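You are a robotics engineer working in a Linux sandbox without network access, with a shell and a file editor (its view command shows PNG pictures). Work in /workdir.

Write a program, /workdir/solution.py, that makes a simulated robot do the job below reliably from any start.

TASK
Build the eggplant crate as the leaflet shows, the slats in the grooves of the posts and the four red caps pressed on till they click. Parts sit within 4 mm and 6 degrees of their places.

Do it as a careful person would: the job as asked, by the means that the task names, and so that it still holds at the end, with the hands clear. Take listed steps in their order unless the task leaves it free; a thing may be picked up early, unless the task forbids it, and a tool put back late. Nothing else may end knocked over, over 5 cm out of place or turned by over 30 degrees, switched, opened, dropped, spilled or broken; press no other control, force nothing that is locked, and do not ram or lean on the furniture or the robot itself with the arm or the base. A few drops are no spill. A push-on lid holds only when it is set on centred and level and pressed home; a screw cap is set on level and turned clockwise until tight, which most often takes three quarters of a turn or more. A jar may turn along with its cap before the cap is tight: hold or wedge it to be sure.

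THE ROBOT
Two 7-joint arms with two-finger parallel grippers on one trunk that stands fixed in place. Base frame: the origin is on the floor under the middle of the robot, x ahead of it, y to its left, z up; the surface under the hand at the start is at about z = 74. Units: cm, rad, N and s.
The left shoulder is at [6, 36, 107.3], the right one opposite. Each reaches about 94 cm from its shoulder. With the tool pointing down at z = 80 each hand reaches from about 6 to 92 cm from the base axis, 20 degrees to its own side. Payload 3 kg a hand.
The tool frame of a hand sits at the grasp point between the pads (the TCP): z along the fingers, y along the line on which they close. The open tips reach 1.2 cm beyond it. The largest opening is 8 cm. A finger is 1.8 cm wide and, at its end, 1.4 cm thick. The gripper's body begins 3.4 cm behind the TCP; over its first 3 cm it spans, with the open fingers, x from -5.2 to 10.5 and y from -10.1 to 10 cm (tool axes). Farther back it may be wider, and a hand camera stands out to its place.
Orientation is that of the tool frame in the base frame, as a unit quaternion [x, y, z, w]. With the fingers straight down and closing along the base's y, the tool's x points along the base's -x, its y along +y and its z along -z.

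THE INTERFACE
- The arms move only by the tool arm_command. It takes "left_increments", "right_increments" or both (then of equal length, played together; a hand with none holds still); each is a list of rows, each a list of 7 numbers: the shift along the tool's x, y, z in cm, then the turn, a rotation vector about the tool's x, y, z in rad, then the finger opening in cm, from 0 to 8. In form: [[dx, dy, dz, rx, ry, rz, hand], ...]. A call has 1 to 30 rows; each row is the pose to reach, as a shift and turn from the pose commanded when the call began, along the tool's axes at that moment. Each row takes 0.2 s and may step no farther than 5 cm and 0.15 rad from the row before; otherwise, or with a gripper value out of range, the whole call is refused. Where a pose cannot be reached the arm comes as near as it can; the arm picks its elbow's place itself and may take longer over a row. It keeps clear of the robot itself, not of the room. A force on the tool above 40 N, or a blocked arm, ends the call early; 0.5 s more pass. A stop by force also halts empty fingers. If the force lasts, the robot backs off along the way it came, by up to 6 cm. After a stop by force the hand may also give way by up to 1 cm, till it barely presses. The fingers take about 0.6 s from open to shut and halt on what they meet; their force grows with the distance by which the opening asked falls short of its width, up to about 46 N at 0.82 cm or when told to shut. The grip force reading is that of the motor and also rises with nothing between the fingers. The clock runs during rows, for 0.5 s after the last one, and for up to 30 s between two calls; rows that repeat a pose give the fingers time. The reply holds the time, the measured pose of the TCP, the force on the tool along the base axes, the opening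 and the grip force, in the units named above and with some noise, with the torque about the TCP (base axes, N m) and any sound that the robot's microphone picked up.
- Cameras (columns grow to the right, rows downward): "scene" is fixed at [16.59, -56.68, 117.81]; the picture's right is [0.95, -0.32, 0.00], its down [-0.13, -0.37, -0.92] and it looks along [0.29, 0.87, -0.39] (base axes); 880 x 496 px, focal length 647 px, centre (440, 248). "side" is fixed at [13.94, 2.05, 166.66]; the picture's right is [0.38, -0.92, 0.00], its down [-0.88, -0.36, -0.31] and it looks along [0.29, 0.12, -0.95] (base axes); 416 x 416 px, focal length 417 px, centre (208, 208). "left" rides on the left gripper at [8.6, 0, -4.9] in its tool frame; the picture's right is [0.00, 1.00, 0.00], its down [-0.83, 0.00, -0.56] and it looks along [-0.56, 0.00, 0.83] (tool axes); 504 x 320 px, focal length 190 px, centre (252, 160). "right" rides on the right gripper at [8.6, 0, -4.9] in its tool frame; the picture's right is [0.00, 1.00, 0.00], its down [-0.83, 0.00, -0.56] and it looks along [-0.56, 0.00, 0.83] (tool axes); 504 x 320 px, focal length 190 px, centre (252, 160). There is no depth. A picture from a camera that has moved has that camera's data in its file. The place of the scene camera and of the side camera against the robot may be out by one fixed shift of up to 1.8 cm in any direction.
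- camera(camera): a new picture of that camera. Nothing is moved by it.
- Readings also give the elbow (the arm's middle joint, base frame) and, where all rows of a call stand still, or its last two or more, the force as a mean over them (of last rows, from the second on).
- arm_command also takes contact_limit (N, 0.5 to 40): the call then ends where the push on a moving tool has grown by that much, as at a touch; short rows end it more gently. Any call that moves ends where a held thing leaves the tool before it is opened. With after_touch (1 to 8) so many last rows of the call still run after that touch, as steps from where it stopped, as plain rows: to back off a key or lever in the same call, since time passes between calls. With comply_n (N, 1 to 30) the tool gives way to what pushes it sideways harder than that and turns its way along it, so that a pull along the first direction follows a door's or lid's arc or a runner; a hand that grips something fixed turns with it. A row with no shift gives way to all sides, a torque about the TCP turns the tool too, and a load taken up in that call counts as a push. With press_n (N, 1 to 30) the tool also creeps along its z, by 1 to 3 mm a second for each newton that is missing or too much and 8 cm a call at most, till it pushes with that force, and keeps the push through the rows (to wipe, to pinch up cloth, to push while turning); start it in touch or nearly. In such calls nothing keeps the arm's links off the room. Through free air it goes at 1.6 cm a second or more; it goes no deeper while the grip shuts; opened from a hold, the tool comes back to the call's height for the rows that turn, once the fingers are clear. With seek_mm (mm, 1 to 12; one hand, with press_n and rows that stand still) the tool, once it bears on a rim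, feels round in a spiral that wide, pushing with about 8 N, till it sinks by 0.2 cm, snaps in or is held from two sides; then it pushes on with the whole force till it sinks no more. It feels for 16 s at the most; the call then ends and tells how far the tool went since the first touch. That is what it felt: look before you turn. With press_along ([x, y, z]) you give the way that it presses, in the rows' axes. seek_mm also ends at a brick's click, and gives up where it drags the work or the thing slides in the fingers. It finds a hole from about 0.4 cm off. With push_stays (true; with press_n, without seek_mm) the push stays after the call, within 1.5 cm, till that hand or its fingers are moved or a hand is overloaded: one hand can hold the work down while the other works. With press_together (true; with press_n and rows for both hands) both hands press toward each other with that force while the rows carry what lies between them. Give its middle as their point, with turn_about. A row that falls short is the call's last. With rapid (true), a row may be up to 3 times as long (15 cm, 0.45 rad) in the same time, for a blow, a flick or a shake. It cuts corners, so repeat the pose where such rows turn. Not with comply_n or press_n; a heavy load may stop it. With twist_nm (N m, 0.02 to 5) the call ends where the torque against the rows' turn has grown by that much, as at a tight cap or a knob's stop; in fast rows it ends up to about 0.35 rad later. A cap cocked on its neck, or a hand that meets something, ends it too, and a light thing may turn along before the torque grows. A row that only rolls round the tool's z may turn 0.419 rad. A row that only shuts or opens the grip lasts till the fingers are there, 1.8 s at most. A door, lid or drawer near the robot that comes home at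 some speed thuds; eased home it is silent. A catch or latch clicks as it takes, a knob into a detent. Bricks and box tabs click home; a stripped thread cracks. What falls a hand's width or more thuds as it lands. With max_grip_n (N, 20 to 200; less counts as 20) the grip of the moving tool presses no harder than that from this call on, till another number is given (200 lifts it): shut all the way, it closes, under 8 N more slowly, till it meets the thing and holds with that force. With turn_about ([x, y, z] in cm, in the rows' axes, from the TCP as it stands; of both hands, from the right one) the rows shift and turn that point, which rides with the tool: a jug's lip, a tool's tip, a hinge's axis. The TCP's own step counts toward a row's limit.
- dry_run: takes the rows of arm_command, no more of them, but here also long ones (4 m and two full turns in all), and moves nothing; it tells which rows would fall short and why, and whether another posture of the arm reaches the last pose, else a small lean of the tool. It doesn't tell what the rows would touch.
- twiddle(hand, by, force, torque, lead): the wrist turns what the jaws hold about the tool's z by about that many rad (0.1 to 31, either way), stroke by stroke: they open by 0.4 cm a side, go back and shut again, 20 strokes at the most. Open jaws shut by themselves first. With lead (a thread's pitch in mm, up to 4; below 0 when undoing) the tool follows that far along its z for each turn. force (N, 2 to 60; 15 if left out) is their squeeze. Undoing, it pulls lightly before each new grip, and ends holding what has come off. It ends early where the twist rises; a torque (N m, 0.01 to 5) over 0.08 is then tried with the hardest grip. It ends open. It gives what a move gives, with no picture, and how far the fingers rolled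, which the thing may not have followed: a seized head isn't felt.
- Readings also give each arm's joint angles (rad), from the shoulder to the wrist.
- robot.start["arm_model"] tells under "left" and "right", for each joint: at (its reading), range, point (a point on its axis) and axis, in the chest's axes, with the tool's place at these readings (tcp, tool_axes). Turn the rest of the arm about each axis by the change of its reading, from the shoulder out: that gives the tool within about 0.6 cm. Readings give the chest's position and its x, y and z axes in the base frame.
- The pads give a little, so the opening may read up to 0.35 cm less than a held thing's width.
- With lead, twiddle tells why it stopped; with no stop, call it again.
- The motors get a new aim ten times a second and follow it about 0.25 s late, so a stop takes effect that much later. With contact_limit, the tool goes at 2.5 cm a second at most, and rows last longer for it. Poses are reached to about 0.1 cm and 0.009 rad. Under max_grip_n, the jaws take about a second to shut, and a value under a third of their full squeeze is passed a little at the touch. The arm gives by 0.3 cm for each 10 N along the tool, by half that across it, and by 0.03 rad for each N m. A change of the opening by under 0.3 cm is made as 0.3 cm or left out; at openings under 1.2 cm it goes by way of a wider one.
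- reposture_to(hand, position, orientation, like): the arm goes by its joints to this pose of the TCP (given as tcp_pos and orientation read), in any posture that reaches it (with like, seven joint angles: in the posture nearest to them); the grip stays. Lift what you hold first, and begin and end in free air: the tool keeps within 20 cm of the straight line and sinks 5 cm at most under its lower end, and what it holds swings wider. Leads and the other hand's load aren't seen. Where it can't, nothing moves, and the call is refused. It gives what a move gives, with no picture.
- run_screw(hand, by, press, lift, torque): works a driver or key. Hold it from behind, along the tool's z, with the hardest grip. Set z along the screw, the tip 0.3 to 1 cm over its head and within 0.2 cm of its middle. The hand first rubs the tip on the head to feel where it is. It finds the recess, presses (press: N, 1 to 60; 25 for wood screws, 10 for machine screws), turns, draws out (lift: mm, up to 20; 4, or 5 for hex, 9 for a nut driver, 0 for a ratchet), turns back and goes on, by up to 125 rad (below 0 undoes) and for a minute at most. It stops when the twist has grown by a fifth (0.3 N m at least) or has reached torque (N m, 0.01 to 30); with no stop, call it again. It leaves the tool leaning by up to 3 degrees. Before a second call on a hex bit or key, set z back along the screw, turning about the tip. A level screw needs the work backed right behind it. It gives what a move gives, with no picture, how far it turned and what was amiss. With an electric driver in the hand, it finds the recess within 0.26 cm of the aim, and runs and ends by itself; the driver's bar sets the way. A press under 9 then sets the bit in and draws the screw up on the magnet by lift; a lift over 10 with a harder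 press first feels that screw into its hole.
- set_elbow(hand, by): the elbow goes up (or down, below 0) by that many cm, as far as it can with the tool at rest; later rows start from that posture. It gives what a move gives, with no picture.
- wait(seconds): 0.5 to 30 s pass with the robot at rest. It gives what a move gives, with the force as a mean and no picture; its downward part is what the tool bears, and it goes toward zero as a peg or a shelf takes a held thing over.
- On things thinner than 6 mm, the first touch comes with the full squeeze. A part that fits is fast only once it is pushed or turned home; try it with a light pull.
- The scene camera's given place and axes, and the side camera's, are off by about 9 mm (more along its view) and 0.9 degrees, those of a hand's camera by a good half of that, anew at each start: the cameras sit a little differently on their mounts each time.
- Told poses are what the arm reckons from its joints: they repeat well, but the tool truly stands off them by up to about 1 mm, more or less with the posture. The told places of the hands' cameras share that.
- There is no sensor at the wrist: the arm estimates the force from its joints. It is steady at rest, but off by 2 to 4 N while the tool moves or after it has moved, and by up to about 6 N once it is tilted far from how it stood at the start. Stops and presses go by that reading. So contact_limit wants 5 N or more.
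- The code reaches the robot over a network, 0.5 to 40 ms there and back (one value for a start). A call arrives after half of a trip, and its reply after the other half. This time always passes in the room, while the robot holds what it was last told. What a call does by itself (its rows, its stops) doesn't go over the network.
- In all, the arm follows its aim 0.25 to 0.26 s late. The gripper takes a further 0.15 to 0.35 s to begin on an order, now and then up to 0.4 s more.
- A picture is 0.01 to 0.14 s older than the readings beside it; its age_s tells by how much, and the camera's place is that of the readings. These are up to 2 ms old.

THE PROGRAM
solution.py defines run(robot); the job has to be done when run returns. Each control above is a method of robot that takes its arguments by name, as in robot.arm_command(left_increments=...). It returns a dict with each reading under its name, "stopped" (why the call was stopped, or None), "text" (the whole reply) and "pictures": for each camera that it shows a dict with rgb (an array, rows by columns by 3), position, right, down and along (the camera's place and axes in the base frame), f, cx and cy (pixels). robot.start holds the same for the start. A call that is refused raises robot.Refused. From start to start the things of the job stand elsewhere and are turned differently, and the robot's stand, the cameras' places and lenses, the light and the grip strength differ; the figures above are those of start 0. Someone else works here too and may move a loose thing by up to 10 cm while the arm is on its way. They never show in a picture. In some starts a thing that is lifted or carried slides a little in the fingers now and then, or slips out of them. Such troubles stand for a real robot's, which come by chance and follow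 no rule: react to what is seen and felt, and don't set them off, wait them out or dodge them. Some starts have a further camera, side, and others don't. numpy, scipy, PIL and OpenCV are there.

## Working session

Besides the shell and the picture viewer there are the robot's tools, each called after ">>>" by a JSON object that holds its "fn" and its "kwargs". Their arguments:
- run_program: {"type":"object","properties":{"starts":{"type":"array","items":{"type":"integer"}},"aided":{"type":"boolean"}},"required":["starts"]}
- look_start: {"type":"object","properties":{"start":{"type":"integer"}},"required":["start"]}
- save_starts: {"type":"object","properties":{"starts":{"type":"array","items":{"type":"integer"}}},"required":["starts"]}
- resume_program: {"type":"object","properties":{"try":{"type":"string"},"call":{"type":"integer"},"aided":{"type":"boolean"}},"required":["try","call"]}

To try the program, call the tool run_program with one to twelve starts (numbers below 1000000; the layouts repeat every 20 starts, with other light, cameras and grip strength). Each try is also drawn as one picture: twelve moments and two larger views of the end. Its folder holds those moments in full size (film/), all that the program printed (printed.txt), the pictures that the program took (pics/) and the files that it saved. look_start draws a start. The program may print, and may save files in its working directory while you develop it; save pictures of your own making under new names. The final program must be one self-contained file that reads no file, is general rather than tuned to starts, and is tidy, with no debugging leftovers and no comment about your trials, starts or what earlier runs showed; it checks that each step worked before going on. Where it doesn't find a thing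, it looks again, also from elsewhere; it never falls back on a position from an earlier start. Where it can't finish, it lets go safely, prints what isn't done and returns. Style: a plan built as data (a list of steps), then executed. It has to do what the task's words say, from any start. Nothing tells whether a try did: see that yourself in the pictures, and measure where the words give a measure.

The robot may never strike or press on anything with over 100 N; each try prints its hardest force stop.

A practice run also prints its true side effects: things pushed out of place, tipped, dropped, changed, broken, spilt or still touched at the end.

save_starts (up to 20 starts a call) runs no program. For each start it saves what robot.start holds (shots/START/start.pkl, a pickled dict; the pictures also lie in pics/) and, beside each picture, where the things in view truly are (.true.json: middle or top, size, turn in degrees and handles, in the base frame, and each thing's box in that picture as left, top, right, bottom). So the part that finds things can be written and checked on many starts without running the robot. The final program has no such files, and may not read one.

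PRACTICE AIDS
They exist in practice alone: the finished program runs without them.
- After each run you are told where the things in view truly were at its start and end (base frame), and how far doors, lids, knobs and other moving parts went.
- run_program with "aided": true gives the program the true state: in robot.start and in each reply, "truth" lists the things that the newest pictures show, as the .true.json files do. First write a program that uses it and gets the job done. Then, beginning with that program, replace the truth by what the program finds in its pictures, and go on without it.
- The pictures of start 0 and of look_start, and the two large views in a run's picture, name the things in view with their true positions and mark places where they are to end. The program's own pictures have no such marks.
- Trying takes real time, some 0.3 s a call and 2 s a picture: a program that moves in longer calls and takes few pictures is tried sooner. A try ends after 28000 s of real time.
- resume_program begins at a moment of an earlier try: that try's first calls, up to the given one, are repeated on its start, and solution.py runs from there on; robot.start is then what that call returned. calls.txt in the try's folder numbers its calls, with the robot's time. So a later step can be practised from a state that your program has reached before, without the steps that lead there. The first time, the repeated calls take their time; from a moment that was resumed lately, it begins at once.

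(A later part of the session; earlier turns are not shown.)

>>> {"fn": "run_program", "kwargs": {"starts": [120,121,122,124,126,128,129,131,132,133,134,135], "aided": true}}

```text
start 120: the program ran to its end; ended at 1021 s after 526 calls; force stops 0; side effects: none; picture: runs/029_start120/film.png
truly, at the start (base frame, cm): crate floor middle [54.3, 16.8, 75.6], turned -86.0 degrees; corner post middle [36.4, 22.7, 80.1], turned -92.0 degrees; corner post middle [36.2, 17.3, 80.1], turned -2.0 degrees; corner post middle [36.1, 11.9, 80.1], turned -92.0 degrees; corner post middle [35.9, 6.5, 80.1], turned 178.0 degrees; long slat middle [45.6, 43.6, 77.0], turned -13.0 degrees; short slat middle [39.7, -1.2, 77.0], turned -5.0 degrees; long slat middle [44.8, 40.3, 77.0], turned -13.0 degrees; short slat middle [39.4, -4.6, 77.0], turned -5.0 degrees; long slat middle [44.0, 36.9, 77.0], turned -13.0 degrees; short slat middle [39.1, -7.9, 77.0], turned -5.0 degrees; long slat middle [43.2, 33.6, 77.0], turned -13.0 degrees; short slat middle [38.8, -11.3, 77.0], turned -5.0 degrees; divider middle [38.5, -14.7, 78.9], turned -5.0 degrees; corner cap middle [29.8, 19.1, 75.2], turned -141.0 degrees; corner cap middle [29.7, 34.9, 74.8], turned -82.0 degrees
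truly, at the end (base frame, cm): crate floor middle [54.5, 17.0, 75.6], turned -87.0 degrees; corner post middle [61.2, 7.9, 80.0], turned 93.0 degrees; corner post middle [48.8, 7.2, 80.0], turned 3.0 degrees; corner post middle [47.8, 26.2, 80.0], turned -86.0 degrees; corner post middle [60.1, 26.9, 80.0], turned -177.0 degrees; long slat middle [60.7, 17.5, 82.4], turned -86.0 degrees; short slat middle [54.0, 26.6, 78.0], turned 3.0 degrees; long slat middle [48.3, 16.8, 82.4], turned -87.0 degrees; short slat middle [54.9, 7.6, 78.0], turned 3.0 degrees; long slat middle [60.7, 17.5, 78.0], turned -87.0 degrees; short slat middle [54.9, 7.5, 82.4], turned 3.0 degrees; long slat middle [48.3, 16.8, 78.0], turned -87.0 degrees; short slat middle [54.0, 26.6, 82.4], turned 4.0 degrees; divider middle [54.5, 17.1, 79.9], turned 3.0 degrees; corner cap middle [47.8, 26.2, 85.6], turned -86.0 degrees; corner cap middle [48.8, 7.2, 85.6], turned -88.0 degrees
Mishap: the short slat slipped out of the fingers
Mishap: the divider slipped out of the fingers
time 1456

start 121: the program ran to its end; ended at 2139 s after 1774 calls; force stops 0; side effects: none; picture: runs/029_start121/film.png
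truly, at the start (base frame, cm): crate floor middle [51.1, 14.4, 75.6], turned -89.0 degrees; corner post middle [38.2, 23.8, 80.1], turned -96.0 degrees; corner post middle [37.6, 18.4, 80.1], turned -6.0 degrees; corner post middle [37.1, 13.0, 80.1], turned -96.0 degrees; corner post middle [36.5, 7.7, 80.1], turned 174.0 degrees; long slat middle [47.9, 45.3, 77.0], turned 11.0 degrees; short slat middle [46.8, -1.6, 77.0], turned -4.0 degrees; long slat middle [48.5, 41.9, 77.0], turned 11.0 degrees; short slat middle [46.5, -5.0, 77.0], turned -4.0 degrees; long slat middle [49.2, 38.6, 77.0], turned 11.0 degrees; short slat middle [46.3, -8.3, 77.0], turned -4.0 degrees; long slat middle [49.8, 35.3, 77.0], turned 11.0 degrees; short slat middle [46.0, -11.7, 77.0], turned -4.0 degrees; divider middle [45.8, -15.1, 78.9], turned -4.0 degrees; corner cap middle [33.7, 32.8, 74.8], turned 101.0 degrees; corner cap middle [29.5, 19.9, 75.2], turned -40.0 degrees
truly, at the end (base frame, cm): crate floor middle [51.2, 14.2, 75.6], turned -88.0 degrees; corner post middle [57.1, 24.0, 80.0], turned -178.0 degrees; corner post middle [45.3, 4.5, 80.0], turned 2.0 degrees; corner post middle [44.6, 23.5, 80.0], turned -88.0 degrees; corner post middle [57.7, 4.9, 80.0], turned 92.0 degrees; long slat middle [44.9, 14.0, 82.4], turned -88.0 degrees; short slat middle [51.5, 4.7, 78.0], turned -178.0 degrees; long slat middle [57.4, 14.5, 82.4], turned -88.0 degrees; short slat middle [50.8, 23.7, 78.0], turned 2.0 degrees; long slat middle [44.9, 14.0, 78.0], turned -88.0 degrees; short slat middle [50.8, 23.7, 82.4], turned -178.0 degrees; long slat middle [57.4, 14.5, 78.0], turned -88.0 degrees; short slat middle [51.5, 4.7, 82.4], turned -178.0 degrees; divider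 middle [51.1, 14.2, 79.9], turned 2.0 degrees; corner cap middle [44.6, 23.5, 85.6], turned 93.0 degrees; corner cap middle [57.1, 24.0, 85.6], turned 2.0 degrees
Mishap: the post slipped out of the fingers
Mishap: the left hand has no free way
Mishap: the short slat slipped out of the fingers
Mishap: the long slat slipped out of the fingers
Mishap: the divider slipped out of the fingers
time 2816

start 122: the program ran to its end; ended at 1196 s after 700 calls; force stops 0; side effects: none; picture: runs/029_start122/film.png
truly, at the start (base frame, cm): crate floor middle [56.0, 22.1, 75.6], turned -88.0 degrees; corner post middle [41.9, 29.2, 80.1], turned -91.0 degrees; corner post middle [41.8, 23.8, 80.1], turned -1.0 degrees; corner post middle [41.8, 18.4, 80.1], turned -91.0 degrees; corner post middle [41.7, 13.0, 80.1], turned 179.0 degrees; long slat middle [53.8, 50.9, 77.0], turned -4.0 degrees; short slat middle [49.1, 6.7, 77.0], turned 4.0 degrees; long slat middle [53.5, 47.5, 77.0], turned -4.0 degrees; short slat middle [49.3, 3.3, 77.0], turned 4.0 degrees; long slat middle [53.3, 44.1, 77.0], turned -4.0 degrees; short slat middle [49.6, -0.1, 77.0], turned 4.0 degrees; long slat middle [53.1, 40.7, 77.0], turned -4.0 degrees; short slat middle [49.8, -3.5, 77.0], turned 4.0 degrees; divider middle [50.0, -6.9, 78.9], turned 4.0 degrees; corner cap middle [34.3, 7.7, 74.8], turned -97.0 degrees; corner cap middle [36.2, 2.4, 74.8], turned 95.0 degrees
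truly, at the end (base frame, cm): crate floor middle [56.2, 22.1, 75.6], turned -88.0 degrees; corner post middle [49.7, 31.5, 80.0], turned -88.0 degrees; corner post middle [62.7, 12.8, 80.0], turned 92.0 degrees; corner post middle [50.3, 12.5, 80.0], turned 1.0 degrees; corner post middle [62.1, 31.8, 80.0], turned -179.0 degrees; long slat middle [50.0, 22.0, 82.4], turned -88.0 degrees; short slat middle [56.6, 12.6, 78.0], turned 1.0 degrees; long slat middle [62.4, 22.2, 82.4], turned -89.0 degrees; short slat middle [56.0, 31.7, 78.0], turned 2.0 degrees; long slat middle [50.0, 22.1, 78.0], turned -88.0 degrees; short slat middle [56.6, 12.6, 82.4], turned 2.0 degrees; long slat middle [62.4, 22.3, 78.0], turned -88.0 degrees; short slat middle [56.0, 31.7, 82.4], turned 2.0 degrees; divider middle [56.1, 22.2, 79.9], turned 2.0 degrees; corner cap middle [62.1, 31.8, 85.6], turned -88.0 degrees; corner cap middle [50.3, 12.5, 85.6], turned 91.0 degrees
Mishap: the short slat slipped out of the fingers
Mishap: the short slat slipped out of the fingers
time 1662

start 124: the program ran to its end; ended at 1046 s after 559 calls; force stops 0; side effects: none; picture: runs/029_start124/film.png
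truly, at the start (base frame, cm): crate floor middle [51.0, 14.3, 75.6], turned -92.0 degrees; corner post middle [36.9, 22.4, 80.1], turned -88.0 degrees; corner post middle [37.1, 17.0, 80.1], turned 2.0 degrees; corner post middle [37.2, 11.6, 80.1], turned -88.0 degrees; corner post middle [37.4, 6.2, 80.1], turned -178.0 degrees; long slat middle [53.8, 41.7, 77.0], turned -16.0 degrees; short slat middle [54.2, -4.8, 77.0], turned -6.0 degrees; long slat middle [52.8, 38.5, 77.0], turned -16.0 degrees; short slat middle [53.8, -8.2, 77.0], turned -6.0 degrees; long slat middle [51.9, 35.2, 77.0], turned -16.0 degrees; short slat middle [53.5, -11.6, 77.0], turned -6.0 degrees; long slat middle [50.9, 31.9, 77.0], turned -16.0 degrees; short slat middle [53.1, -14.9, 77.0], turned -6.0 degrees; divider middle [52.7, -18.3, 78.9], turned -6.0 degrees; corner cap middle [36.4, 43.7, 74.8], turned 88.0 degrees; corner cap middle [37.1, 36.9, 74.8], turned -112.0 degrees
truly, at the end (base frame, cm): crate floor middle [51.1, 14.2, 75.6], turned -91.0 degrees; corner post middle [45.1, 23.7, 80.0], turned -91.0 degrees; corner post middle [44.7, 4.7, 80.0], turned -1.0 degrees; corner post middle [57.5, 23.5, 80.0], turned 179.0 degrees; corner post middle [57.1, 4.5, 80.0], turned 89.0 degrees; long slat middle [57.3, 13.9, 82.4], turned -91.0 degrees; short slat middle [50.9, 4.7, 78.0], turned -1.0 degrees; long slat middle [44.9, 14.2, 82.4], turned -91.0 degrees; short slat middle [51.2, 23.7, 78.0], turned -1.0 degrees; long slat middle [44.9, 14.2, 78.0], turned -91.0 degrees; short slat middle [51.0, 4.6, 82.4], turned -1.0 degrees; long slat middle [57.3, 14.0, 78.0], turned -91.0 degrees; short slat middle [51.3, 23.7, 82.4], turned -1.0 degrees; divider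 middle [51.0, 14.2, 79.9], turned -1.0 degrees; corner cap middle [45.1, 23.7, 85.6], turned 89.0 degrees; corner cap middle [57.5, 23.5, 85.6], turned -90.0 degrees
Mishap: the long slat slipped out of the fingers
Mishap: the long slat slipped out of the fingers
time 1401

start 126: the program ran to its end; ended at 1130 s after 584 calls; force stops 0; side effects: none; picture: runs/029_start126/film.png
truly, at the start (base frame, cm): crate floor middle [53.4, 14.7, 75.6], turned -84.0 degrees; corner post middle [38.0, 23.9, 80.1], turned -93.0 degrees; corner post middle [37.7, 18.5, 80.1], turned -3.0 degrees; corner post middle [37.5, 13.1, 80.1], turned -93.0 degrees; corner post middle [37.2, 7.7, 80.1], turned 177.0 degrees; long slat middle [50.8, 44.9, 77.0], turned -8.0 degrees; short slat middle [48.3, -4.7, 77.0], turned 25.0 degrees; long slat middle [50.3, 41.5, 77.0], turned -8.0 degrees; short slat middle [49.7, -7.7, 77.0], turned 25.0 degrees; long slat middle [49.9, 38.2, 77.0], turned -8.0 degrees; short slat middle [51.2, -10.8, 77.0], turned 25.0 degrees; long slat middle [49.4, 34.8, 77.0], turned -8.0 degrees; short slat middle [52.7, -13.9, 77.0], turned 25.0 degrees; divider middle [54.1, -16.9, 78.9], turned 25.0 degrees; corner cap middle [33.6, 36.0, 74.8], turned 34.0 degrees; corner cap middle [29.0, 14.7, 75.1], turned -6.0 degrees
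truly, at the end (base frame, cm): crate floor middle [53.4, 14.5, 75.6], turned -84.0 degrees; corner post middle [60.7, 5.7, 80.0], turned 96.0 degrees; corner post middle [48.3, 4.3, 80.0], turned 6.0 degrees; corner post middle [46.1, 23.2, 80.0], turned -84.0 degrees; corner post middle [58.5, 24.6, 80.0], turned -174.0 degrees; long slat middle [59.6, 15.1, 82.4], turned -83.0 degrees; short slat middle [52.2, 23.8, 78.0], turned 6.0 degrees; long slat middle [47.2, 13.7, 78.0], turned -83.0 degrees; short slat middle [54.4, 4.9, 78.0], turned 7.0 degrees; long slat middle [59.6, 15.1, 78.0], turned -83.0 degrees; short slat middle [52.3, 23.9, 82.4], turned 6.0 degrees; long slat middle [47.2, 13.7, 82.4], turned -83.0 degrees; short slat middle [54.4, 5.0, 82.4], turned 7.0 degrees; divider middle [53.4, 14.4, 79.9], turned 6.0 degrees; corner cap middle [60.7, 5.7, 85.6], turned 6.0 degrees; corner cap middle [46.1, 23.2, 85.6], turned 95.0 degrees
Mishap: the short slat slipped out of the fingers
Mishap: the long slat slipped out of the fingers
time 1448

start 128: the program ran to its end; ended at 1534 s after 1141 calls; force stops 0; side effects: none; picture: runs/029_start128/film.png
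truly, at the start (base frame, cm): crate floor middle [72.6, 14.5, 75.6], turned -88.0 degrees; corner post middle [56.0, 23.9, 80.1], turned -94.0 degrees; corner post middle [55.7, 18.5, 80.1], turned -4.0 degrees; corner post middle [55.3, 13.1, 80.1], turned -94.0 degrees; corner post middle [55.0, 7.8, 80.1], turned 176.0 degrees; long slat middle [65.8, 41.4, 77.0], turned 1.0 degrees; short slat middle [74.8, -0.7, 77.0], turned -7.0 degrees; long slat middle [65.9, 38.0, 77.0], turned 1.0 degrees; short slat middle [74.4, -4.0, 77.0], turned -7.0 degrees; long slat middle [65.9, 34.6, 77.0], turned 1.0 degrees; short slat middle [74.0, -7.4, 77.0], turned -7.0 degrees; long slat middle [66.0, 31.2, 77.0], turned 1.0 degrees; short slat middle [73.6, -10.8, 77.0], turned -7.0 degrees; divider middle [73.2, -14.2, 78.9], turned -7.0 degrees; corner cap middle [76.6, 48.4, 74.8], turned -167.0 degrees; corner cap middle [50.5, 6.8, 75.2], turned 97.0 degrees
truly, at the end (base frame, cm): crate floor middle [72.6, 14.6, 75.6], turned -88.0 degrees; corner post middle [66.1, 23.9, 80.0], turned -88.0 degrees; corner post middle [66.7, 4.9, 80.0], turned 3.0 degrees; corner post middle [78.4, 24.3, 80.0], turned -179.0 degrees; corner post middle [79.1, 5.4, 80.0], turned 92.0 degrees; long slat middle [78.7, 14.8, 78.0], turned -88.0 degrees; short slat middle [72.8, 5.2, 78.0], turned 2.0 degrees; long slat middle [66.4, 14.5, 78.0], turned -88.0 degrees; short slat middle [72.3, 24.2, 78.0], turned 2.0 degrees; long slat middle [66.4, 14.5, 82.4], turned -88.0 degrees; short slat middle [72.2, 24.2, 82.4], turned 2.0 degrees; long slat middle [78.8, 14.9, 82.4], turned -88.0 degrees; short slat middle [72.9, 5.2, 82.4], turned 2.0 degrees; divider middle [74.3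, -14.8, 76.3], turned -7.0 degrees; corner cap middle [76.6, 48.4, 74.8], turned -167.0 degrees; corner cap middle [50.5, 6.8, 75.2], turned 97.0 degrees
Mishap: the short slat slipped out of the fingers
Mishap: the long slat slipped out of the fingers
Mishap: the divider slipped out of the fingers
Mishap: no divider can be brought to its place
Mishap: no divider can be brought to its place
Mishap: no divider can be brought to its place
Mishap: no divider can be brought to its place
Mishap: no divider can be brought to its place
Mishap: no divider can be brought to its place
Mishap: no divider can be brought to its place
Mishap: no divider can be brought to its place
Mishap: no divider can be brought to its place
Not done: divider, cap, cap, cap, cap
time 1866

start 129: the program ran to its end; ended at 5704 s after 2988 calls; force stops 1, the hardest at 41 N; side effects: none; picture: runs/029_start129/film.png
truly, at the start (base frame, cm): crate floor middle [69.6, 24.8, 75.6], turned -97.0 degrees; corner post middle [52.1, 33.5, 80.1], turned -90.0 degrees; corner post middle [52.2, 28.1, 80.1], turned 0.0 degrees; corner post middle [52.2, 22.7, 80.1], turned -90.0 degrees; corner post middle [52.2, 17.3, 80.1], turned -180.0 degrees; long slat middle [60.0, 55.5, 77.0], turned 7.0 degrees; short slat middle [56.7, 9.7, 77.0], turned 0.0 degrees; long slat middle [60.4, 52.1, 77.0], turned 7.0 degrees; short slat middle [56.7, 6.3, 77.0], turned 0.0 degrees; long slat middle [60.8, 48.8, 77.0], turned 7.0 degrees; short slat middle [56.7, 2.9, 77.0], turned 0.0 degrees; long slat middle [61.2, 45.4, 77.0], turned 7.0 degrees; short slat middle [56.7, -0.5, 77.0], turned 0.0 degrees; divider middle [56.7, -3.9, 78.9], turned 0.0 degrees; corner cap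 middle [44.6, 46.5, 74.8], turned 55.0 degrees; corner cap middle [45.1, 32.4, 75.2], turned 38.0 degrees
truly, at the end (base frame, cm): crate floor middle [69.6, 24.8, 75.6], turned -97.0 degrees; corner post middle [52.1, 33.5, 80.1], turned -90.0 degrees; corner post middle [52.2, 28.1, 80.1], turned 0.0 degrees; corner post middle [52.2, 22.7, 80.1], turned -90.0 degrees; corner post middle [52.3, 17.4, 80.1], turned -179.0 degrees; long slat middle [61.0, 56.2, 77.0], turned 0.0 degrees; short slat middle [73.7, 43.0, 74.3], turned -90.0 degrees; long slat middle [58.6, 44.9, 76.5], turned -60.0 degrees; short slat middle [57.2, 5.0, 77.0], turned 9.0 degrees; long slat middle [54.8, 8.4, 76.6], turned 9.0 degrees; short slat middle [57.6, 1.9, 77.0], turned 9.0 degrees; long slat middle [85.1, -0.1, 76.2], turned -30.0 degrees; short slat middle [58.0, -1.5, 77.0], turned 9.0 degrees; divider middle [58.9, -4.8, 78.9], turned 9.0 degrees; corner cap middle [44.6, 46.5, 74.8], turned 55.0 degrees; corner cap middle [45.1, 32.4, 75.2], turned 38.0 degrees
Mishap: the post slipped out of the fingers
Mishap: the long slat is not where it was
Mishap: the long slat is jammed
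Mishap: the fingers missed the long slat
Mishap: the fingers missed the long slat
Mishap: the fingers missed the long slat
Mishap: the fingers missed the long slat
Mishap: the long slat is not where it was
Mishap: the fingers missed the long slat
Mishap: the long slat is not where it was
Not done: post, post, post, post, long slat, long slat, short slat, short slat, long slat, long slat, short slat, short slat, divider, cap, cap, cap, cap
time 6744

start 131: the program ran to its end; ended at 1194 s after 611 calls; force stops 0; side effects: none; picture: runs/029_start131/film.png
truly, at the start (base frame, cm): crate floor middle [68.2, 20.1, 75.6], turned -98.0 degrees; corner post middle [54.2, 27.0, 80.1], turned -88.0 degrees; corner post middle [54.4, 21.6, 80.1], turned 2.0 degrees; corner post middle [54.6, 16.2, 80.1], turned -88.0 degrees; corner post middle [54.7, 10.8, 80.1], turned -178.0 degrees; long slat middle [64.9, 48.3, 77.0], turned 20.0 degrees; short slat middle [66.6, 0.9, 77.0], turned 20.0 degrees; long slat middle [66.0, 45.1, 77.0], turned 20.0 degrees; short slat middle [67.7, -2.3, 77.0], turned 20.0 degrees; long slat middle [67.2, 41.9, 77.0], turned 20.0 degrees; short slat middle [68.9, -5.4, 77.0], turned 20.0 degrees; long slat middle [68.3, 38.7, 77.0], turned 20.0 degrees; short slat middle [70.1, -8.6, 77.0], turned 20.0 degrees; divider middle [71.3, -11.8, 78.9], turned 20.0 degrees; corner cap middle [49.8, -5.4, 74.8], turned 35.0 degrees; corner cap middle [50.1, 33.8, 74.8], turned 18.0 degrees
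truly, at the end (base frame, cm): crate floor middle [68.2, 20.0, 75.6], turned -98.0 degrees; corner post middle [73.1, 9.8, 80.0], turned 82.0 degrees; corner post middle [60.8, 11.4, 80.0], turned -7.0 degrees; corner post middle [63.3, 30.3, 80.0], turned -98.0 degrees; corner post middle [75.7, 28.6, 80.0], turned 173.0 degrees; long slat middle [66.3, 44.7, 77.2], turned 12.0 degrees; short slat middle [66.6, 0.9, 77.0], turned 20.0 degrees; long slat middle [62.0, 20.8, 78.0], turned 82.0 degrees; short slat middle [67.7, -2.3, 77.0], turned 20.0 degrees; long slat middle [67.3, 41.5, 77.0], turned 20.0 degrees; short slat middle [68.9, -5.4, 77.0], turned 20.0 degrees; long slat middle [68.4, 38.6, 77.0], turned 20.0 degrees; short slat middle [70.1, -8.6, 77.0], turned 20.0 degrees; divider middle [71.3, -11.8, 78.9], turned 20.0 degrees; corner cap middle [49.8, -5.4, 74.8], turned 35.0 degrees; corner cap middle [50.1, 33.8, 74.8], turned 18.0 degrees
Mishap: the long slat slipped out of the fingers
Mishap: no long slat can be brought to its place
Mishap: no long slat can be brought to its place
Mishap: no long slat can be brought to its place
Mishap: no long slat can be brought to its place
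Mishap: no long slat can be brought to its place
Mishap: no long slat can be brought to its place
Mishap: no long slat can be brought to its place
Mishap: no long slat can be brought to its place
Mishap: no long slat can be brought to its place
Not done: long slat, short slat, short slat, long slat, long slat, short slat, short slat, divider, cap, cap, cap, cap
time 1629

start 132: the program ran to its end; ended at 930 s after 477 calls; force stops 0; side effects: none; picture: runs/029_start132/film.png
truly, at the start (base frame, cm): crate floor middle [51.0, 17.0, 75.6], turned -89.0 degrees; corner post middle [36.5, 24.3, 80.1], turned -85.0 degrees; corner post middle [36.9, 18.9, 80.1], turned 5.0 degrees; corner post middle [37.4, 13.5, 80.1], turned -85.0 degrees; corner post middle [37.8, 8.1, 80.1], turned -175.0 degrees; long slat middle [46.3, 45.4, 77.0], turned -21.0 degrees; short slat middle [46.2, -4.9, 77.0], turned 27.0 degrees; long slat middle [45.0, 42.3, 77.0], turned -21.0 degrees; short slat middle [47.7, -8.0, 77.0], turned 27.0 degrees; long slat middle [43.8, 39.1, 77.0], turned -21.0 degrees; short slat middle [49.3, -11.0, 77.0], turned 27.0 degrees; long slat middle [42.5, 35.9, 77.0], turned -21.0 degrees; short slat middle [50.9, -14.0, 77.0], turned 27.0 degrees; divider middle [52.4, -17.0, 78.9], turned 27.0 degrees; corner cap middle [28.9, 34.8, 74.8], turned 59.0 degrees; corner cap middle [31.4, 18.4, 75.2], turned -85.0 degrees
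truly, at the end (base frame, cm): crate floor middle [51.1, 17.0, 75.6], turned -89.0 degrees; corner post middle [44.7, 26.4, 80.0], turned -89.0 degrees; corner post middle [57.5, 7.6, 80.0], turned 91.0 degrees; corner post middle [45.1, 7.4, 80.0], turned 1.0 degrees; corner post middle [57.1, 26.6, 80.0], turned -179.0 degrees; long slat middle [44.9, 16.9, 82.4], turned -89.0 degrees; short slat middle [51.3, 7.5, 78.0], turned 1.0 degrees; long slat middle [57.3, 17.2, 82.4], turned -89.0 degrees; short slat middle [51.0, 26.6, 78.0], turned 1.0 degrees; long slat middle [44.9, 16.9, 78.0], turned -89.0 degrees; short slat middle [51.4, 7.5, 82.4], turned 1.0 degrees; long slat middle [57.3, 17.2, 78.0], turned -89.0 degrees; short slat middle [51.0, 26.6, 82.4], turned -179.0 degrees; divider middle [51.2, 17.1, 79.9], turned 1.0 degrees; corner cap middle [57.1, 26.6, 85.6], turned 91.0 degrees; corner cap middle [45.1, 7.4, 85.6], turned -179.0 degrees
Mishap: the short slat slipped out of the fingers
Mishap: the short slat slipped out of the fingers
time 1304

start 133: the program ran to its end; ended at 2144 s after 1451 calls; force stops 0; side effects: none; picture: runs/029_start133/film.png
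truly, at the start (base frame, cm): crate floor middle [65.4, 25.3, 75.6], turned -91.0 degrees; corner post middle [52.5, 35.2, 80.1], turned -94.0 degrees; corner post middle [52.1, 29.8, 80.1], turned -4.0 degrees; corner post middle [51.7, 24.4, 80.1], turned -94.0 degrees; corner post middle [51.3, 19.0, 80.1], turned 176.0 degrees; long slat middle [59.5, 51.8, 77.0], turned 0.0 degrees; short slat middle [55.0, 6.8, 77.0], turned 3.0 degrees; long slat middle [59.5, 48.4, 77.0], turned 0.0 degrees; short slat middle [55.1, 3.4, 77.0], turned 3.0 degrees; long slat middle [59.5, 45.0, 77.0], turned 0.0 degrees; short slat middle [55.3, 0.0, 77.0], turned 3.0 degrees; long slat middle [59.5, 41.6, 77.0], turned 0.0 degrees; short slat middle [55.5, -3.4, 77.0], turned 3.0 degrees; divider middle [55.7, -6.8, 78.9], turned 3.0 degrees; corner cap middle [56.3, 57.9, 74.8], turned -57.0 degrees; corner cap middle [50.3, 12.2, 74.8], turned 102.0 degrees
truly, at the end (base frame, cm): crate floor middle [65.8, 25.4, 75.6], turned -91.0 degrees; corner post middle [72.2, 34.8, 80.0], turned 179.0 degrees; corner post middle [59.5, 16.0, 80.0], turned -1.0 degrees; corner post middle [59.8, 35.1, 80.0], turned -91.0 degrees; corner post middle [71.9, 15.8, 80.0], turned 89.0 degrees; long slat middle [72.0, 25.3, 78.0], turned 89.0 degrees; short slat middle [65.8, 15.9, 78.0], turned -1.0 degrees; long slat middle [72.0, 25.2, 82.4], turned -91.0 degrees; short slat middle [66.0, 35.0, 78.2], turned 178.0 degrees; long slat middle [59.6, 25.6, 78.3], turned -91.0 degrees; short slat middle [65.7, 15.9, 82.4], turned -1.0 degrees; long slat middle [59.0, 27.3, 76.2], turned -127.0 degrees; short slat middle [66.0, 34.9, 82.6], turned -2.0 degrees; divider middle [65.9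, 25.4, 79.9], turned -1.0 degrees; corner cap middle [59.9, 35.2, 85.6], turned 89.0 degrees; corner cap middle [72.2, 34.8, 85.6], turned 89.0 degrees
Mishap: the long slat slipped out of the fingers
Mishap: the long slat slipped out of the fingers
Mishap: the long slat is jammed
Mishap: the long slat is jammed
Mishap: the long slat is jammed
Mishap: the short slat does not go in
Mishap: the cap is not where it was
time 2883

start 134: the program ran to its end; ended at 1817 s after 1142 calls; force stops 0; side effects: none; picture: runs/029_start134/film.png
truly, at the start (base frame, cm): crate floor middle [63.6, 16.5, 75.6], turned -87.0 degrees; corner post middle [50.8, 23.4, 80.1], turned -91.0 degrees; corner post middle [50.8, 18.0, 80.1], turned -1.0 degrees; corner post middle [50.7, 12.6, 80.1], turned -91.0 degrees; corner post middle [50.6, 7.2, 80.1], turned 179.0 degrees; long slat middle [58.3, 41.3, 77.0], turned 1.0 degrees; short slat middle [60.8, -4.3, 77.0], turned 19.0 degrees; long slat middle [58.3, 37.9, 77.0], turned 1.0 degrees; short slat middle [61.9, -7.5, 77.0], turned 19.0 degrees; long slat middle [58.4, 34.5, 77.0], turned 1.0 degrees; short slat middle [63.0, -10.7, 77.0], turned 19.0 degrees; long slat middle [58.5, 31.1, 77.0], turned 1.0 degrees; short slat middle [64.1, -13.9, 77.0], turned 19.0 degrees; divider middle [65.2, -17.1, 78.9], turned 19.0 degrees; corner cap middle [43.9, 32.6, 74.8], turned 151.0 degrees; corner cap middle [41.7, 24.3, 75.1], turned -118.0 degrees
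truly, at the end (base frame, cm): crate floor middle [63.8, 16.4, 75.6], turned -87.0 degrees; corner post middle [70.4, 7.1, 80.0], turned 92.0 degrees; corner post middle [58.0, 6.6, 80.0], turned 2.0 degrees; corner post middle [57.1, 25.5, 80.0], turned -87.0 degrees; corner post middle [69.6, 26.1, 80.0], turned -177.0 degrees; long slat middle [57.6, 16.0, 78.0], turned -87.0 degrees; short slat middle [63.3, 25.8, 78.0], turned 3.0 degrees; long slat middle [70.0, 16.6, 78.0], turned -88.0 degrees; short slat middle [64.2, 6.8, 78.0], turned 3.0 degrees; long slat middle [57.6, 16.0, 82.4], turned -87.0 degrees; short slat middle [63.3, 25.8, 82.4], turned -178.0 degrees; long slat middle [70.0, 16.6, 82.4], turned 93.0 degrees; short slat middle [64.2, 6.8, 82.4], turned -177.0 degrees; divider middle [63.8, 16.3, 79.9], turned -177.0 degrees; corner cap middle [58.0, 6.6, 85.6], turned -178.0 degrees; corner cap middle [70.4, 7.1, 85.6], turned 180.0 degrees
Mishap: the long slat slipped out of the fingers
Mishap: the long slat is jammed
Mishap: the long slat is jammed
Mishap: the long slat is jammed
Mishap: the long slat is jammed
Mishap: the hand has no room to set the long slat in
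time 2436

start 135: the program ran to its end; ended at 1173 s after 876 calls; force stops 0; side effects: none; picture: runs/029_start135/film.png
truly, at the start (base frame, cm): crate floor middle [62.0, 24.8, 75.6], turned -86.0 degrees; corner post middle [46.5, 33.8, 80.1], turned -90.0 degrees; corner post middle [46.5, 28.4, 80.1], turned 0.0 degrees; corner post middle [46.5, 23.0, 80.1], turned -90.0 degrees; corner post middle [46.5, 17.6, 80.1], turned -180.0 degrees; long slat middle [56.0, 51.5, 77.0], turned 1.0 degrees; short slat middle [55.9, 4.7, 77.0], turned -3.0 degrees; long slat middle [56.1, 48.1, 77.0], turned 1.0 degrees; short slat middle [55.7, 1.3, 77.0], turned -3.0 degrees; long slat middle [56.1, 44.7, 77.0], turned 1.0 degrees; short slat middle [55.5, -2.1, 77.0], turned -3.0 degrees; long slat middle [56.2, 41.3, 77.0], turned 1.0 degrees; short slat middle [55.3, -5.5, 77.0], turned -3.0 degrees; divider middle [55.1, -8.9, 78.9], turned -3.0 degrees; corner cap middle [41.3, 47.7, 74.8], turned -45.0 degrees; corner cap middle [54.7, 58.2, 74.8], turned 5.0 degrees
truly, at the end (base frame, cm): crate floor middle [62.3, 24.9, 75.6], turned -86.0 degrees; corner post middle [55.4, 33.9, 80.0], turned -86.0 degrees; corner post middle [56.9, 15.0, 80.0], turned 4.0 degrees; corner post middle [67.8, 34.8, 80.0], turned -176.0 degrees; corner post middle [69.2, 15.9, 80.0], turned 94.0 degrees; long slat middle [68.5, 25.4, 78.0], turned -86.0 degrees; short slat middle [63.1, 15.4, 78.0], turned 4.0 degrees; long slat middle [56.1, 24.4, 78.0], turned -86.0 degrees; short slat middle [61.6, 34.3, 78.0], turned 4.0 degrees; long slat middle [68.5, 25.3, 82.4], turned -86.0 degrees; short slat middle [63.1, 15.4, 82.4],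 turned 4.0 degrees; long slat middle [56.1, 24.4, 82.4], turned -86.0 degrees; short slat middle [61.7, 34.4, 82.4], turned 4.0 degrees; divider middle [62.4, 24.9, 79.9], turned 4.0 degrees; corner cap middle [67.8, 34.8, 85.6], turned -85.0 degrees; corner cap middle [55.4, 33.9, 85.6], turned 5.0 degrees
Mishap: the long slat slipped out of the fingers
Mishap: the short slat slipped out of the fingers
time 1721
```

```bash
cd /workdir && ls runs | tail -5 && wc -l parts/*.py && cat hooks.py | head -120
```

```text
029_start131
029_start132
029_start133
029_start134
029_start135
   154 parts/a_geometry.py
   142 parts/b_kit.py
   343 parts/c_vision.py
   123 parts/d_search.py
   418 parts/e_arm.py
   248 parts/f_plan.py
   826 parts/g_job.py
  2254 total
# ---- development hooks
import pickle, time, traceback, io, zlib
LOG=open('log.txt','w')
def say(*a):
    print(*a,file=LOG,flush=True)
def P(T): 
    import warnings
    with warnings.catch_warnings():
        warnings.simplefilter('ignore');a=Rotation.from_matrix(T[:3,:3]).as_euler('ZYX',degrees=True)
    return '(%.2f %.2f %.2f|%.1f %.1f %.1f)'%(*T[:3,3],*a)
def D(T):
    d=untwist(T);return '[%.2f %.2f %.2f|%.1f %.1f %.1f]'%(*d[:3],*np.degrees(d[3:]))
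class Recorder:
    def __init__(s,robot): s.robot=robot;s.start=robot.start;s.tape=[];s.Refused=getattr(robot,'Refused',Exception)
    def __getattr__(s,name):
        def call(**kw):
            drop=name=='arm_command' and ARMED[0] is not None and 'left_increments' in kw
            if drop:
                rows=kw['left_increments'];k=min(ARMED[0],len(rows)-3);ARMED[0]=None;rows=[list(x) for x in rows[:k+3]]
                for x in rows[k:]: x[6]=JOB[0].left.width+0.45
                kw=dict(kw,left_increments=rows)
            r=getattr(s.robot,name)(**kw)
            if drop: r=dict(r,text=r['text']+'\nINJECTED: the held thing left the tool',left_grip_width=r['left_grip_width'])
            s.tape.append((name,kw,r));return r
        return call
REC=[None];ARMED=[None];DROPS=dict(p={},most=0,salt=0);RNG=[None]
_follow=Arm.follow
def follow(self,poses,opening):
    if self.load and self.side=='left' and DROPS['most']>0 and len(poses)>10 and not JOB[0].__dict__.get('tidying') and RNG[0].random()<DROPS['p'].get(self.load.kind,0):
        DROPS['most']-=1;ARMED[0]=1+int(RNG[0].exponential(3.5)) if RNG[0].random()<0.85 else int(RNG[0].random()*len(poses));say('NOTE drop',self.load.kind,'row',ARMED[0],'of',len(poses))
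    return _follow(self,poses,opening)
Arm.follow=follow
_move=Arm.move
def move(self,poses,opening=None,**kw):
    ok=_move(self,poses,opening,**kw);r=self.reply;s=self.side
    extra=[l for l in r['text'].split('\n') if not l.startswith(('left_','right_','chest','clock','left joints','right joints','hardest','stops so','truth'))]
    say('  #%d %s'%(len(REC[0].tape),s[0]),P(frame(self.pose[:3,:3]@DOWN,self.pose[:3,3])),'err',np.round(self.pose[:3,3]-poses[-1][:3,3],2).tolist(),'w',self.width,'F',r.get(s+'_mean force',r[s+'_ft_force']),'ey %.0f'%r[s+'_elbow'][1],kw or '',' | '.join(extra)[:400])
    return ok
Arm.move=move
_swing=Arm.swing
def swing(self,tool,postures):
    j=self.joints
    try: _swing(self,tool,postures)
    finally: say('  #%d swing'%len(REC[0].tape),self.side,len(postures),j[:3].round(1).tolist(),'->',self.joints[:3].round(1).tolist(),'ey %.0f'%self.elbow[1],'NOTE leant'*('leant' in self.reply['text']))
Arm.swing=swing
_fit=fit
def fit(views,groups,scenery,reaches=(4,3,2,2),lens=None,far=0):
    _fit(views,groups,scenery,reaches,lens,far)
    if QUIET[0]: return
    for g in groups:
        say('     fit #%d'%len(REC[0].tape),g.things[0].kind,len(g.things),'v%d'%len(views),P(g.things[0].pose),'d',D(inv(g.origin)@g.pivot),'sup %.2f %.0f'%support(views,g.things,scenery),'lens '+D(lens.error) if lens else '')
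QUIET=[False]
_best=Job.best_of
def best_of(self,views,thing,poses,*a,**k):
    QUIET[0]=True;r=_best(self,views,thing,poses,*a,**k);QUIET[0]=False
    say('     best',thing[0].kind,P(thing[0].pose),'d',D(inv(poses[0])@thing[0].pose),'%.2f'%r);return r
Job.best_of=best_of
_choose=Job.choose
def choose(self,parts,seats,any_grip=False):
    t=time.time();r=_choose(self,parts,seats,any_grip);self.tidying=any_grip
    if r[1] is None: say('   NOTE choose: none' if any_grip else '   choose: none',[(p.kind,P(p.pose)) for p in parts if any_grip]);return r
    g=r[2];say('   NOTE'*any_grip+'   choose %.1f'%r[0],r.seat.name,'w%.1f'%g.width,'rough'*int(not g.firm),'shallow'*int(g.shallow),r[1].kind,P(r[1].pose),'at',np.round(coordinates(r[1].pose@g.approach),0).astype(int).tolist(),'put',np.round(coordinates(self.seat_pose(r.seat)@r.twirl@g.tool),0).astype(int).tolist(),'open',g.opening,'%.1fs'%(time.time()-t));return r
Job.choose=choose
def wrap_step(name):
    f=getattr(Job,name)
    def g(self,*a,**k):
        if name=='survey' and self.surveyed or name=='fit_part' and a[0].name in self.seated: return
        say('==',name,*[getattr(x,'name',getattr(x,'kind','')) for x in a],'#%d'%len(REC[0].tape),'t %.0f'%(time.time()-T0));JOB[0]=self
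        n=[i for i,s in enumerate(PLAN0) if s[0]==name and s==(name,*a)]
        if n and n[0] not in STEP: STEP.append(n[0]);dump_state(self,('/tmp/' if type(REC[0].robot).__name__=='Fake' else '')+'state_%02d_call%d.pkl'%(n[0],len(REC[0].tape)+CALL0))
        try:
            r=f(self,*a,**k)
            if name=='take_stock':
                dump_state(self,'stock_call%d.pkl'%(len(REC[0].tape)+CALL0));say('   NOTE stock: missing',self.missing(),'astray',[(p.kind,p.middle.round(1).tolist(),round(lean_of(p.pose))) for p in self.parts if self.astray(p)])
            return r
        except Trouble as e: say('!! Trouble in',name,e);raise
    setattr(Job,name,g)
STEP=[];CALL0=0;RESUME=None
class PK(pickle.Pickler):
    def persistent_id(s,o):
        if isinstance(o,type) and o.__name__ in ('Thing','Arm','Lens','Chain','Job','Seat','Group','Vice'): return ('c',o.__name__)
        if isinstance(o,Shape): return ('s',[k for k in SHAPES if SHAPES[k] is o][0])
        if isinstance(o,Recorder): return ('r',0)
        if isinstance(o,View): return ('n',0)
class UP_(pickle.Unpickler):
    def persistent_load(s,p): return globals()[p[1]] if p[0]=='c' else SHAPES[p[1]] if p[0]=='s' else REC[0] if p[0]=='r' else None
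def dump_state(job,name):
    with open(name,'wb') as f: PK(f).dump(job)
def load_state(name):
    with open(name,'rb') as f: return UP_(f).load()
NAMES={'floor':'crate floor','post':'corner post','cap':'corner cap'}
_look=Arm.look
def look(self):
    v=_look(self);r=REC[0].tape[-1][2];j=JOB[0];tr=r.get('truth') if isinstance(r,dict) else None
    if j:
        T=j.things();SNAPS[len(REC[0].tape)]=dict(side=self.side,lens=self.lens.error.copy(),width=self.width,hold=j.left.hold.copy(),load=T.index(j.left.load) if j.left.load else None,other=(self.other.pose,self.other.width),things=[(t.kind,t.pose.copy()) for t in T],wall=j.wall)
    if tr and j and any(t.kind=='cap' for t in j.parts):
        out=[]
        for t in (tr['things'] if isinstance(tr,dict) else tr):
            c=[x for x in j.things() if NAMES.get(x.kind,x.kind)==t['name']]
            if not c: continue
            x=min(c,key=lambda x:np.linalg.norm(x.middle-t['centre']));d=np.array(t['centre'])-x.middle
            if x is j.left.load and self is j.left: out.append('LOAD d%s tilt %s/%.1f'%(np.round(d@v.tool[:3,:3],2).tolist(),t['tilt'],lean_of(x.pose)))
            elif np.linalg.norm(d)>0.45 and x not in (j.left.load,j.right.load) and all(np.linalg.norm(np.subtract(t['centre'],o))>0.5 for o in TOLD): TOLD.append(t['centre']);out.append('OFF %s %s d%s tilt %s'%(t['name'],t['centre'],d.round(1).tolist(),t['tilt']))
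        if out: say('     truth #%d'%len(REC[0].tape),'; '.join(out))
    return v
Arm.look=look
SNAPS={};TOLD=[];PLAN0=list(PLAN);NEW={};JOB=[None];T0=time.time()
for n in {s[0] for s in PLAN}|{'take_stock','drag','unbuild','shift_rack','pull_away','shift_divider','slide','recover','hand_over'}: wrap_step(n)
_run=run
def run(robot):
    REC[0]=rec=Recorder(robot);RNG[0]=np.random.default_rng((int(np.sum(robot.start['pictures']['left']['rgb'][::7,::7])) if (robot.start.get('pictures') or {}).get('left') else 0)+DROPS['salt'])
    if RESUME:
        import base64
        job=UP_(io.BytesIO(zlib.decompress(base64.b64decode(RESUME[1])))).load()
        job.left.chain.wall=job.right.chain.wall=job.wall;Lens.cast=0.0
        for a in (job.left,job.right): a.came_from=a.__dict__.get('came_from',a.pose)
        job.homes=job.homes or {job.fixtures[k]:job.fixtures[k].pose for k in('long rack','short rack')}
        def init(self,robot):
            self.__dict__.update({**dict(edge=44,asides=itertools.cycle((0,-1,1)),surveyed=True,level=TABLE),**job.__dict__})
```

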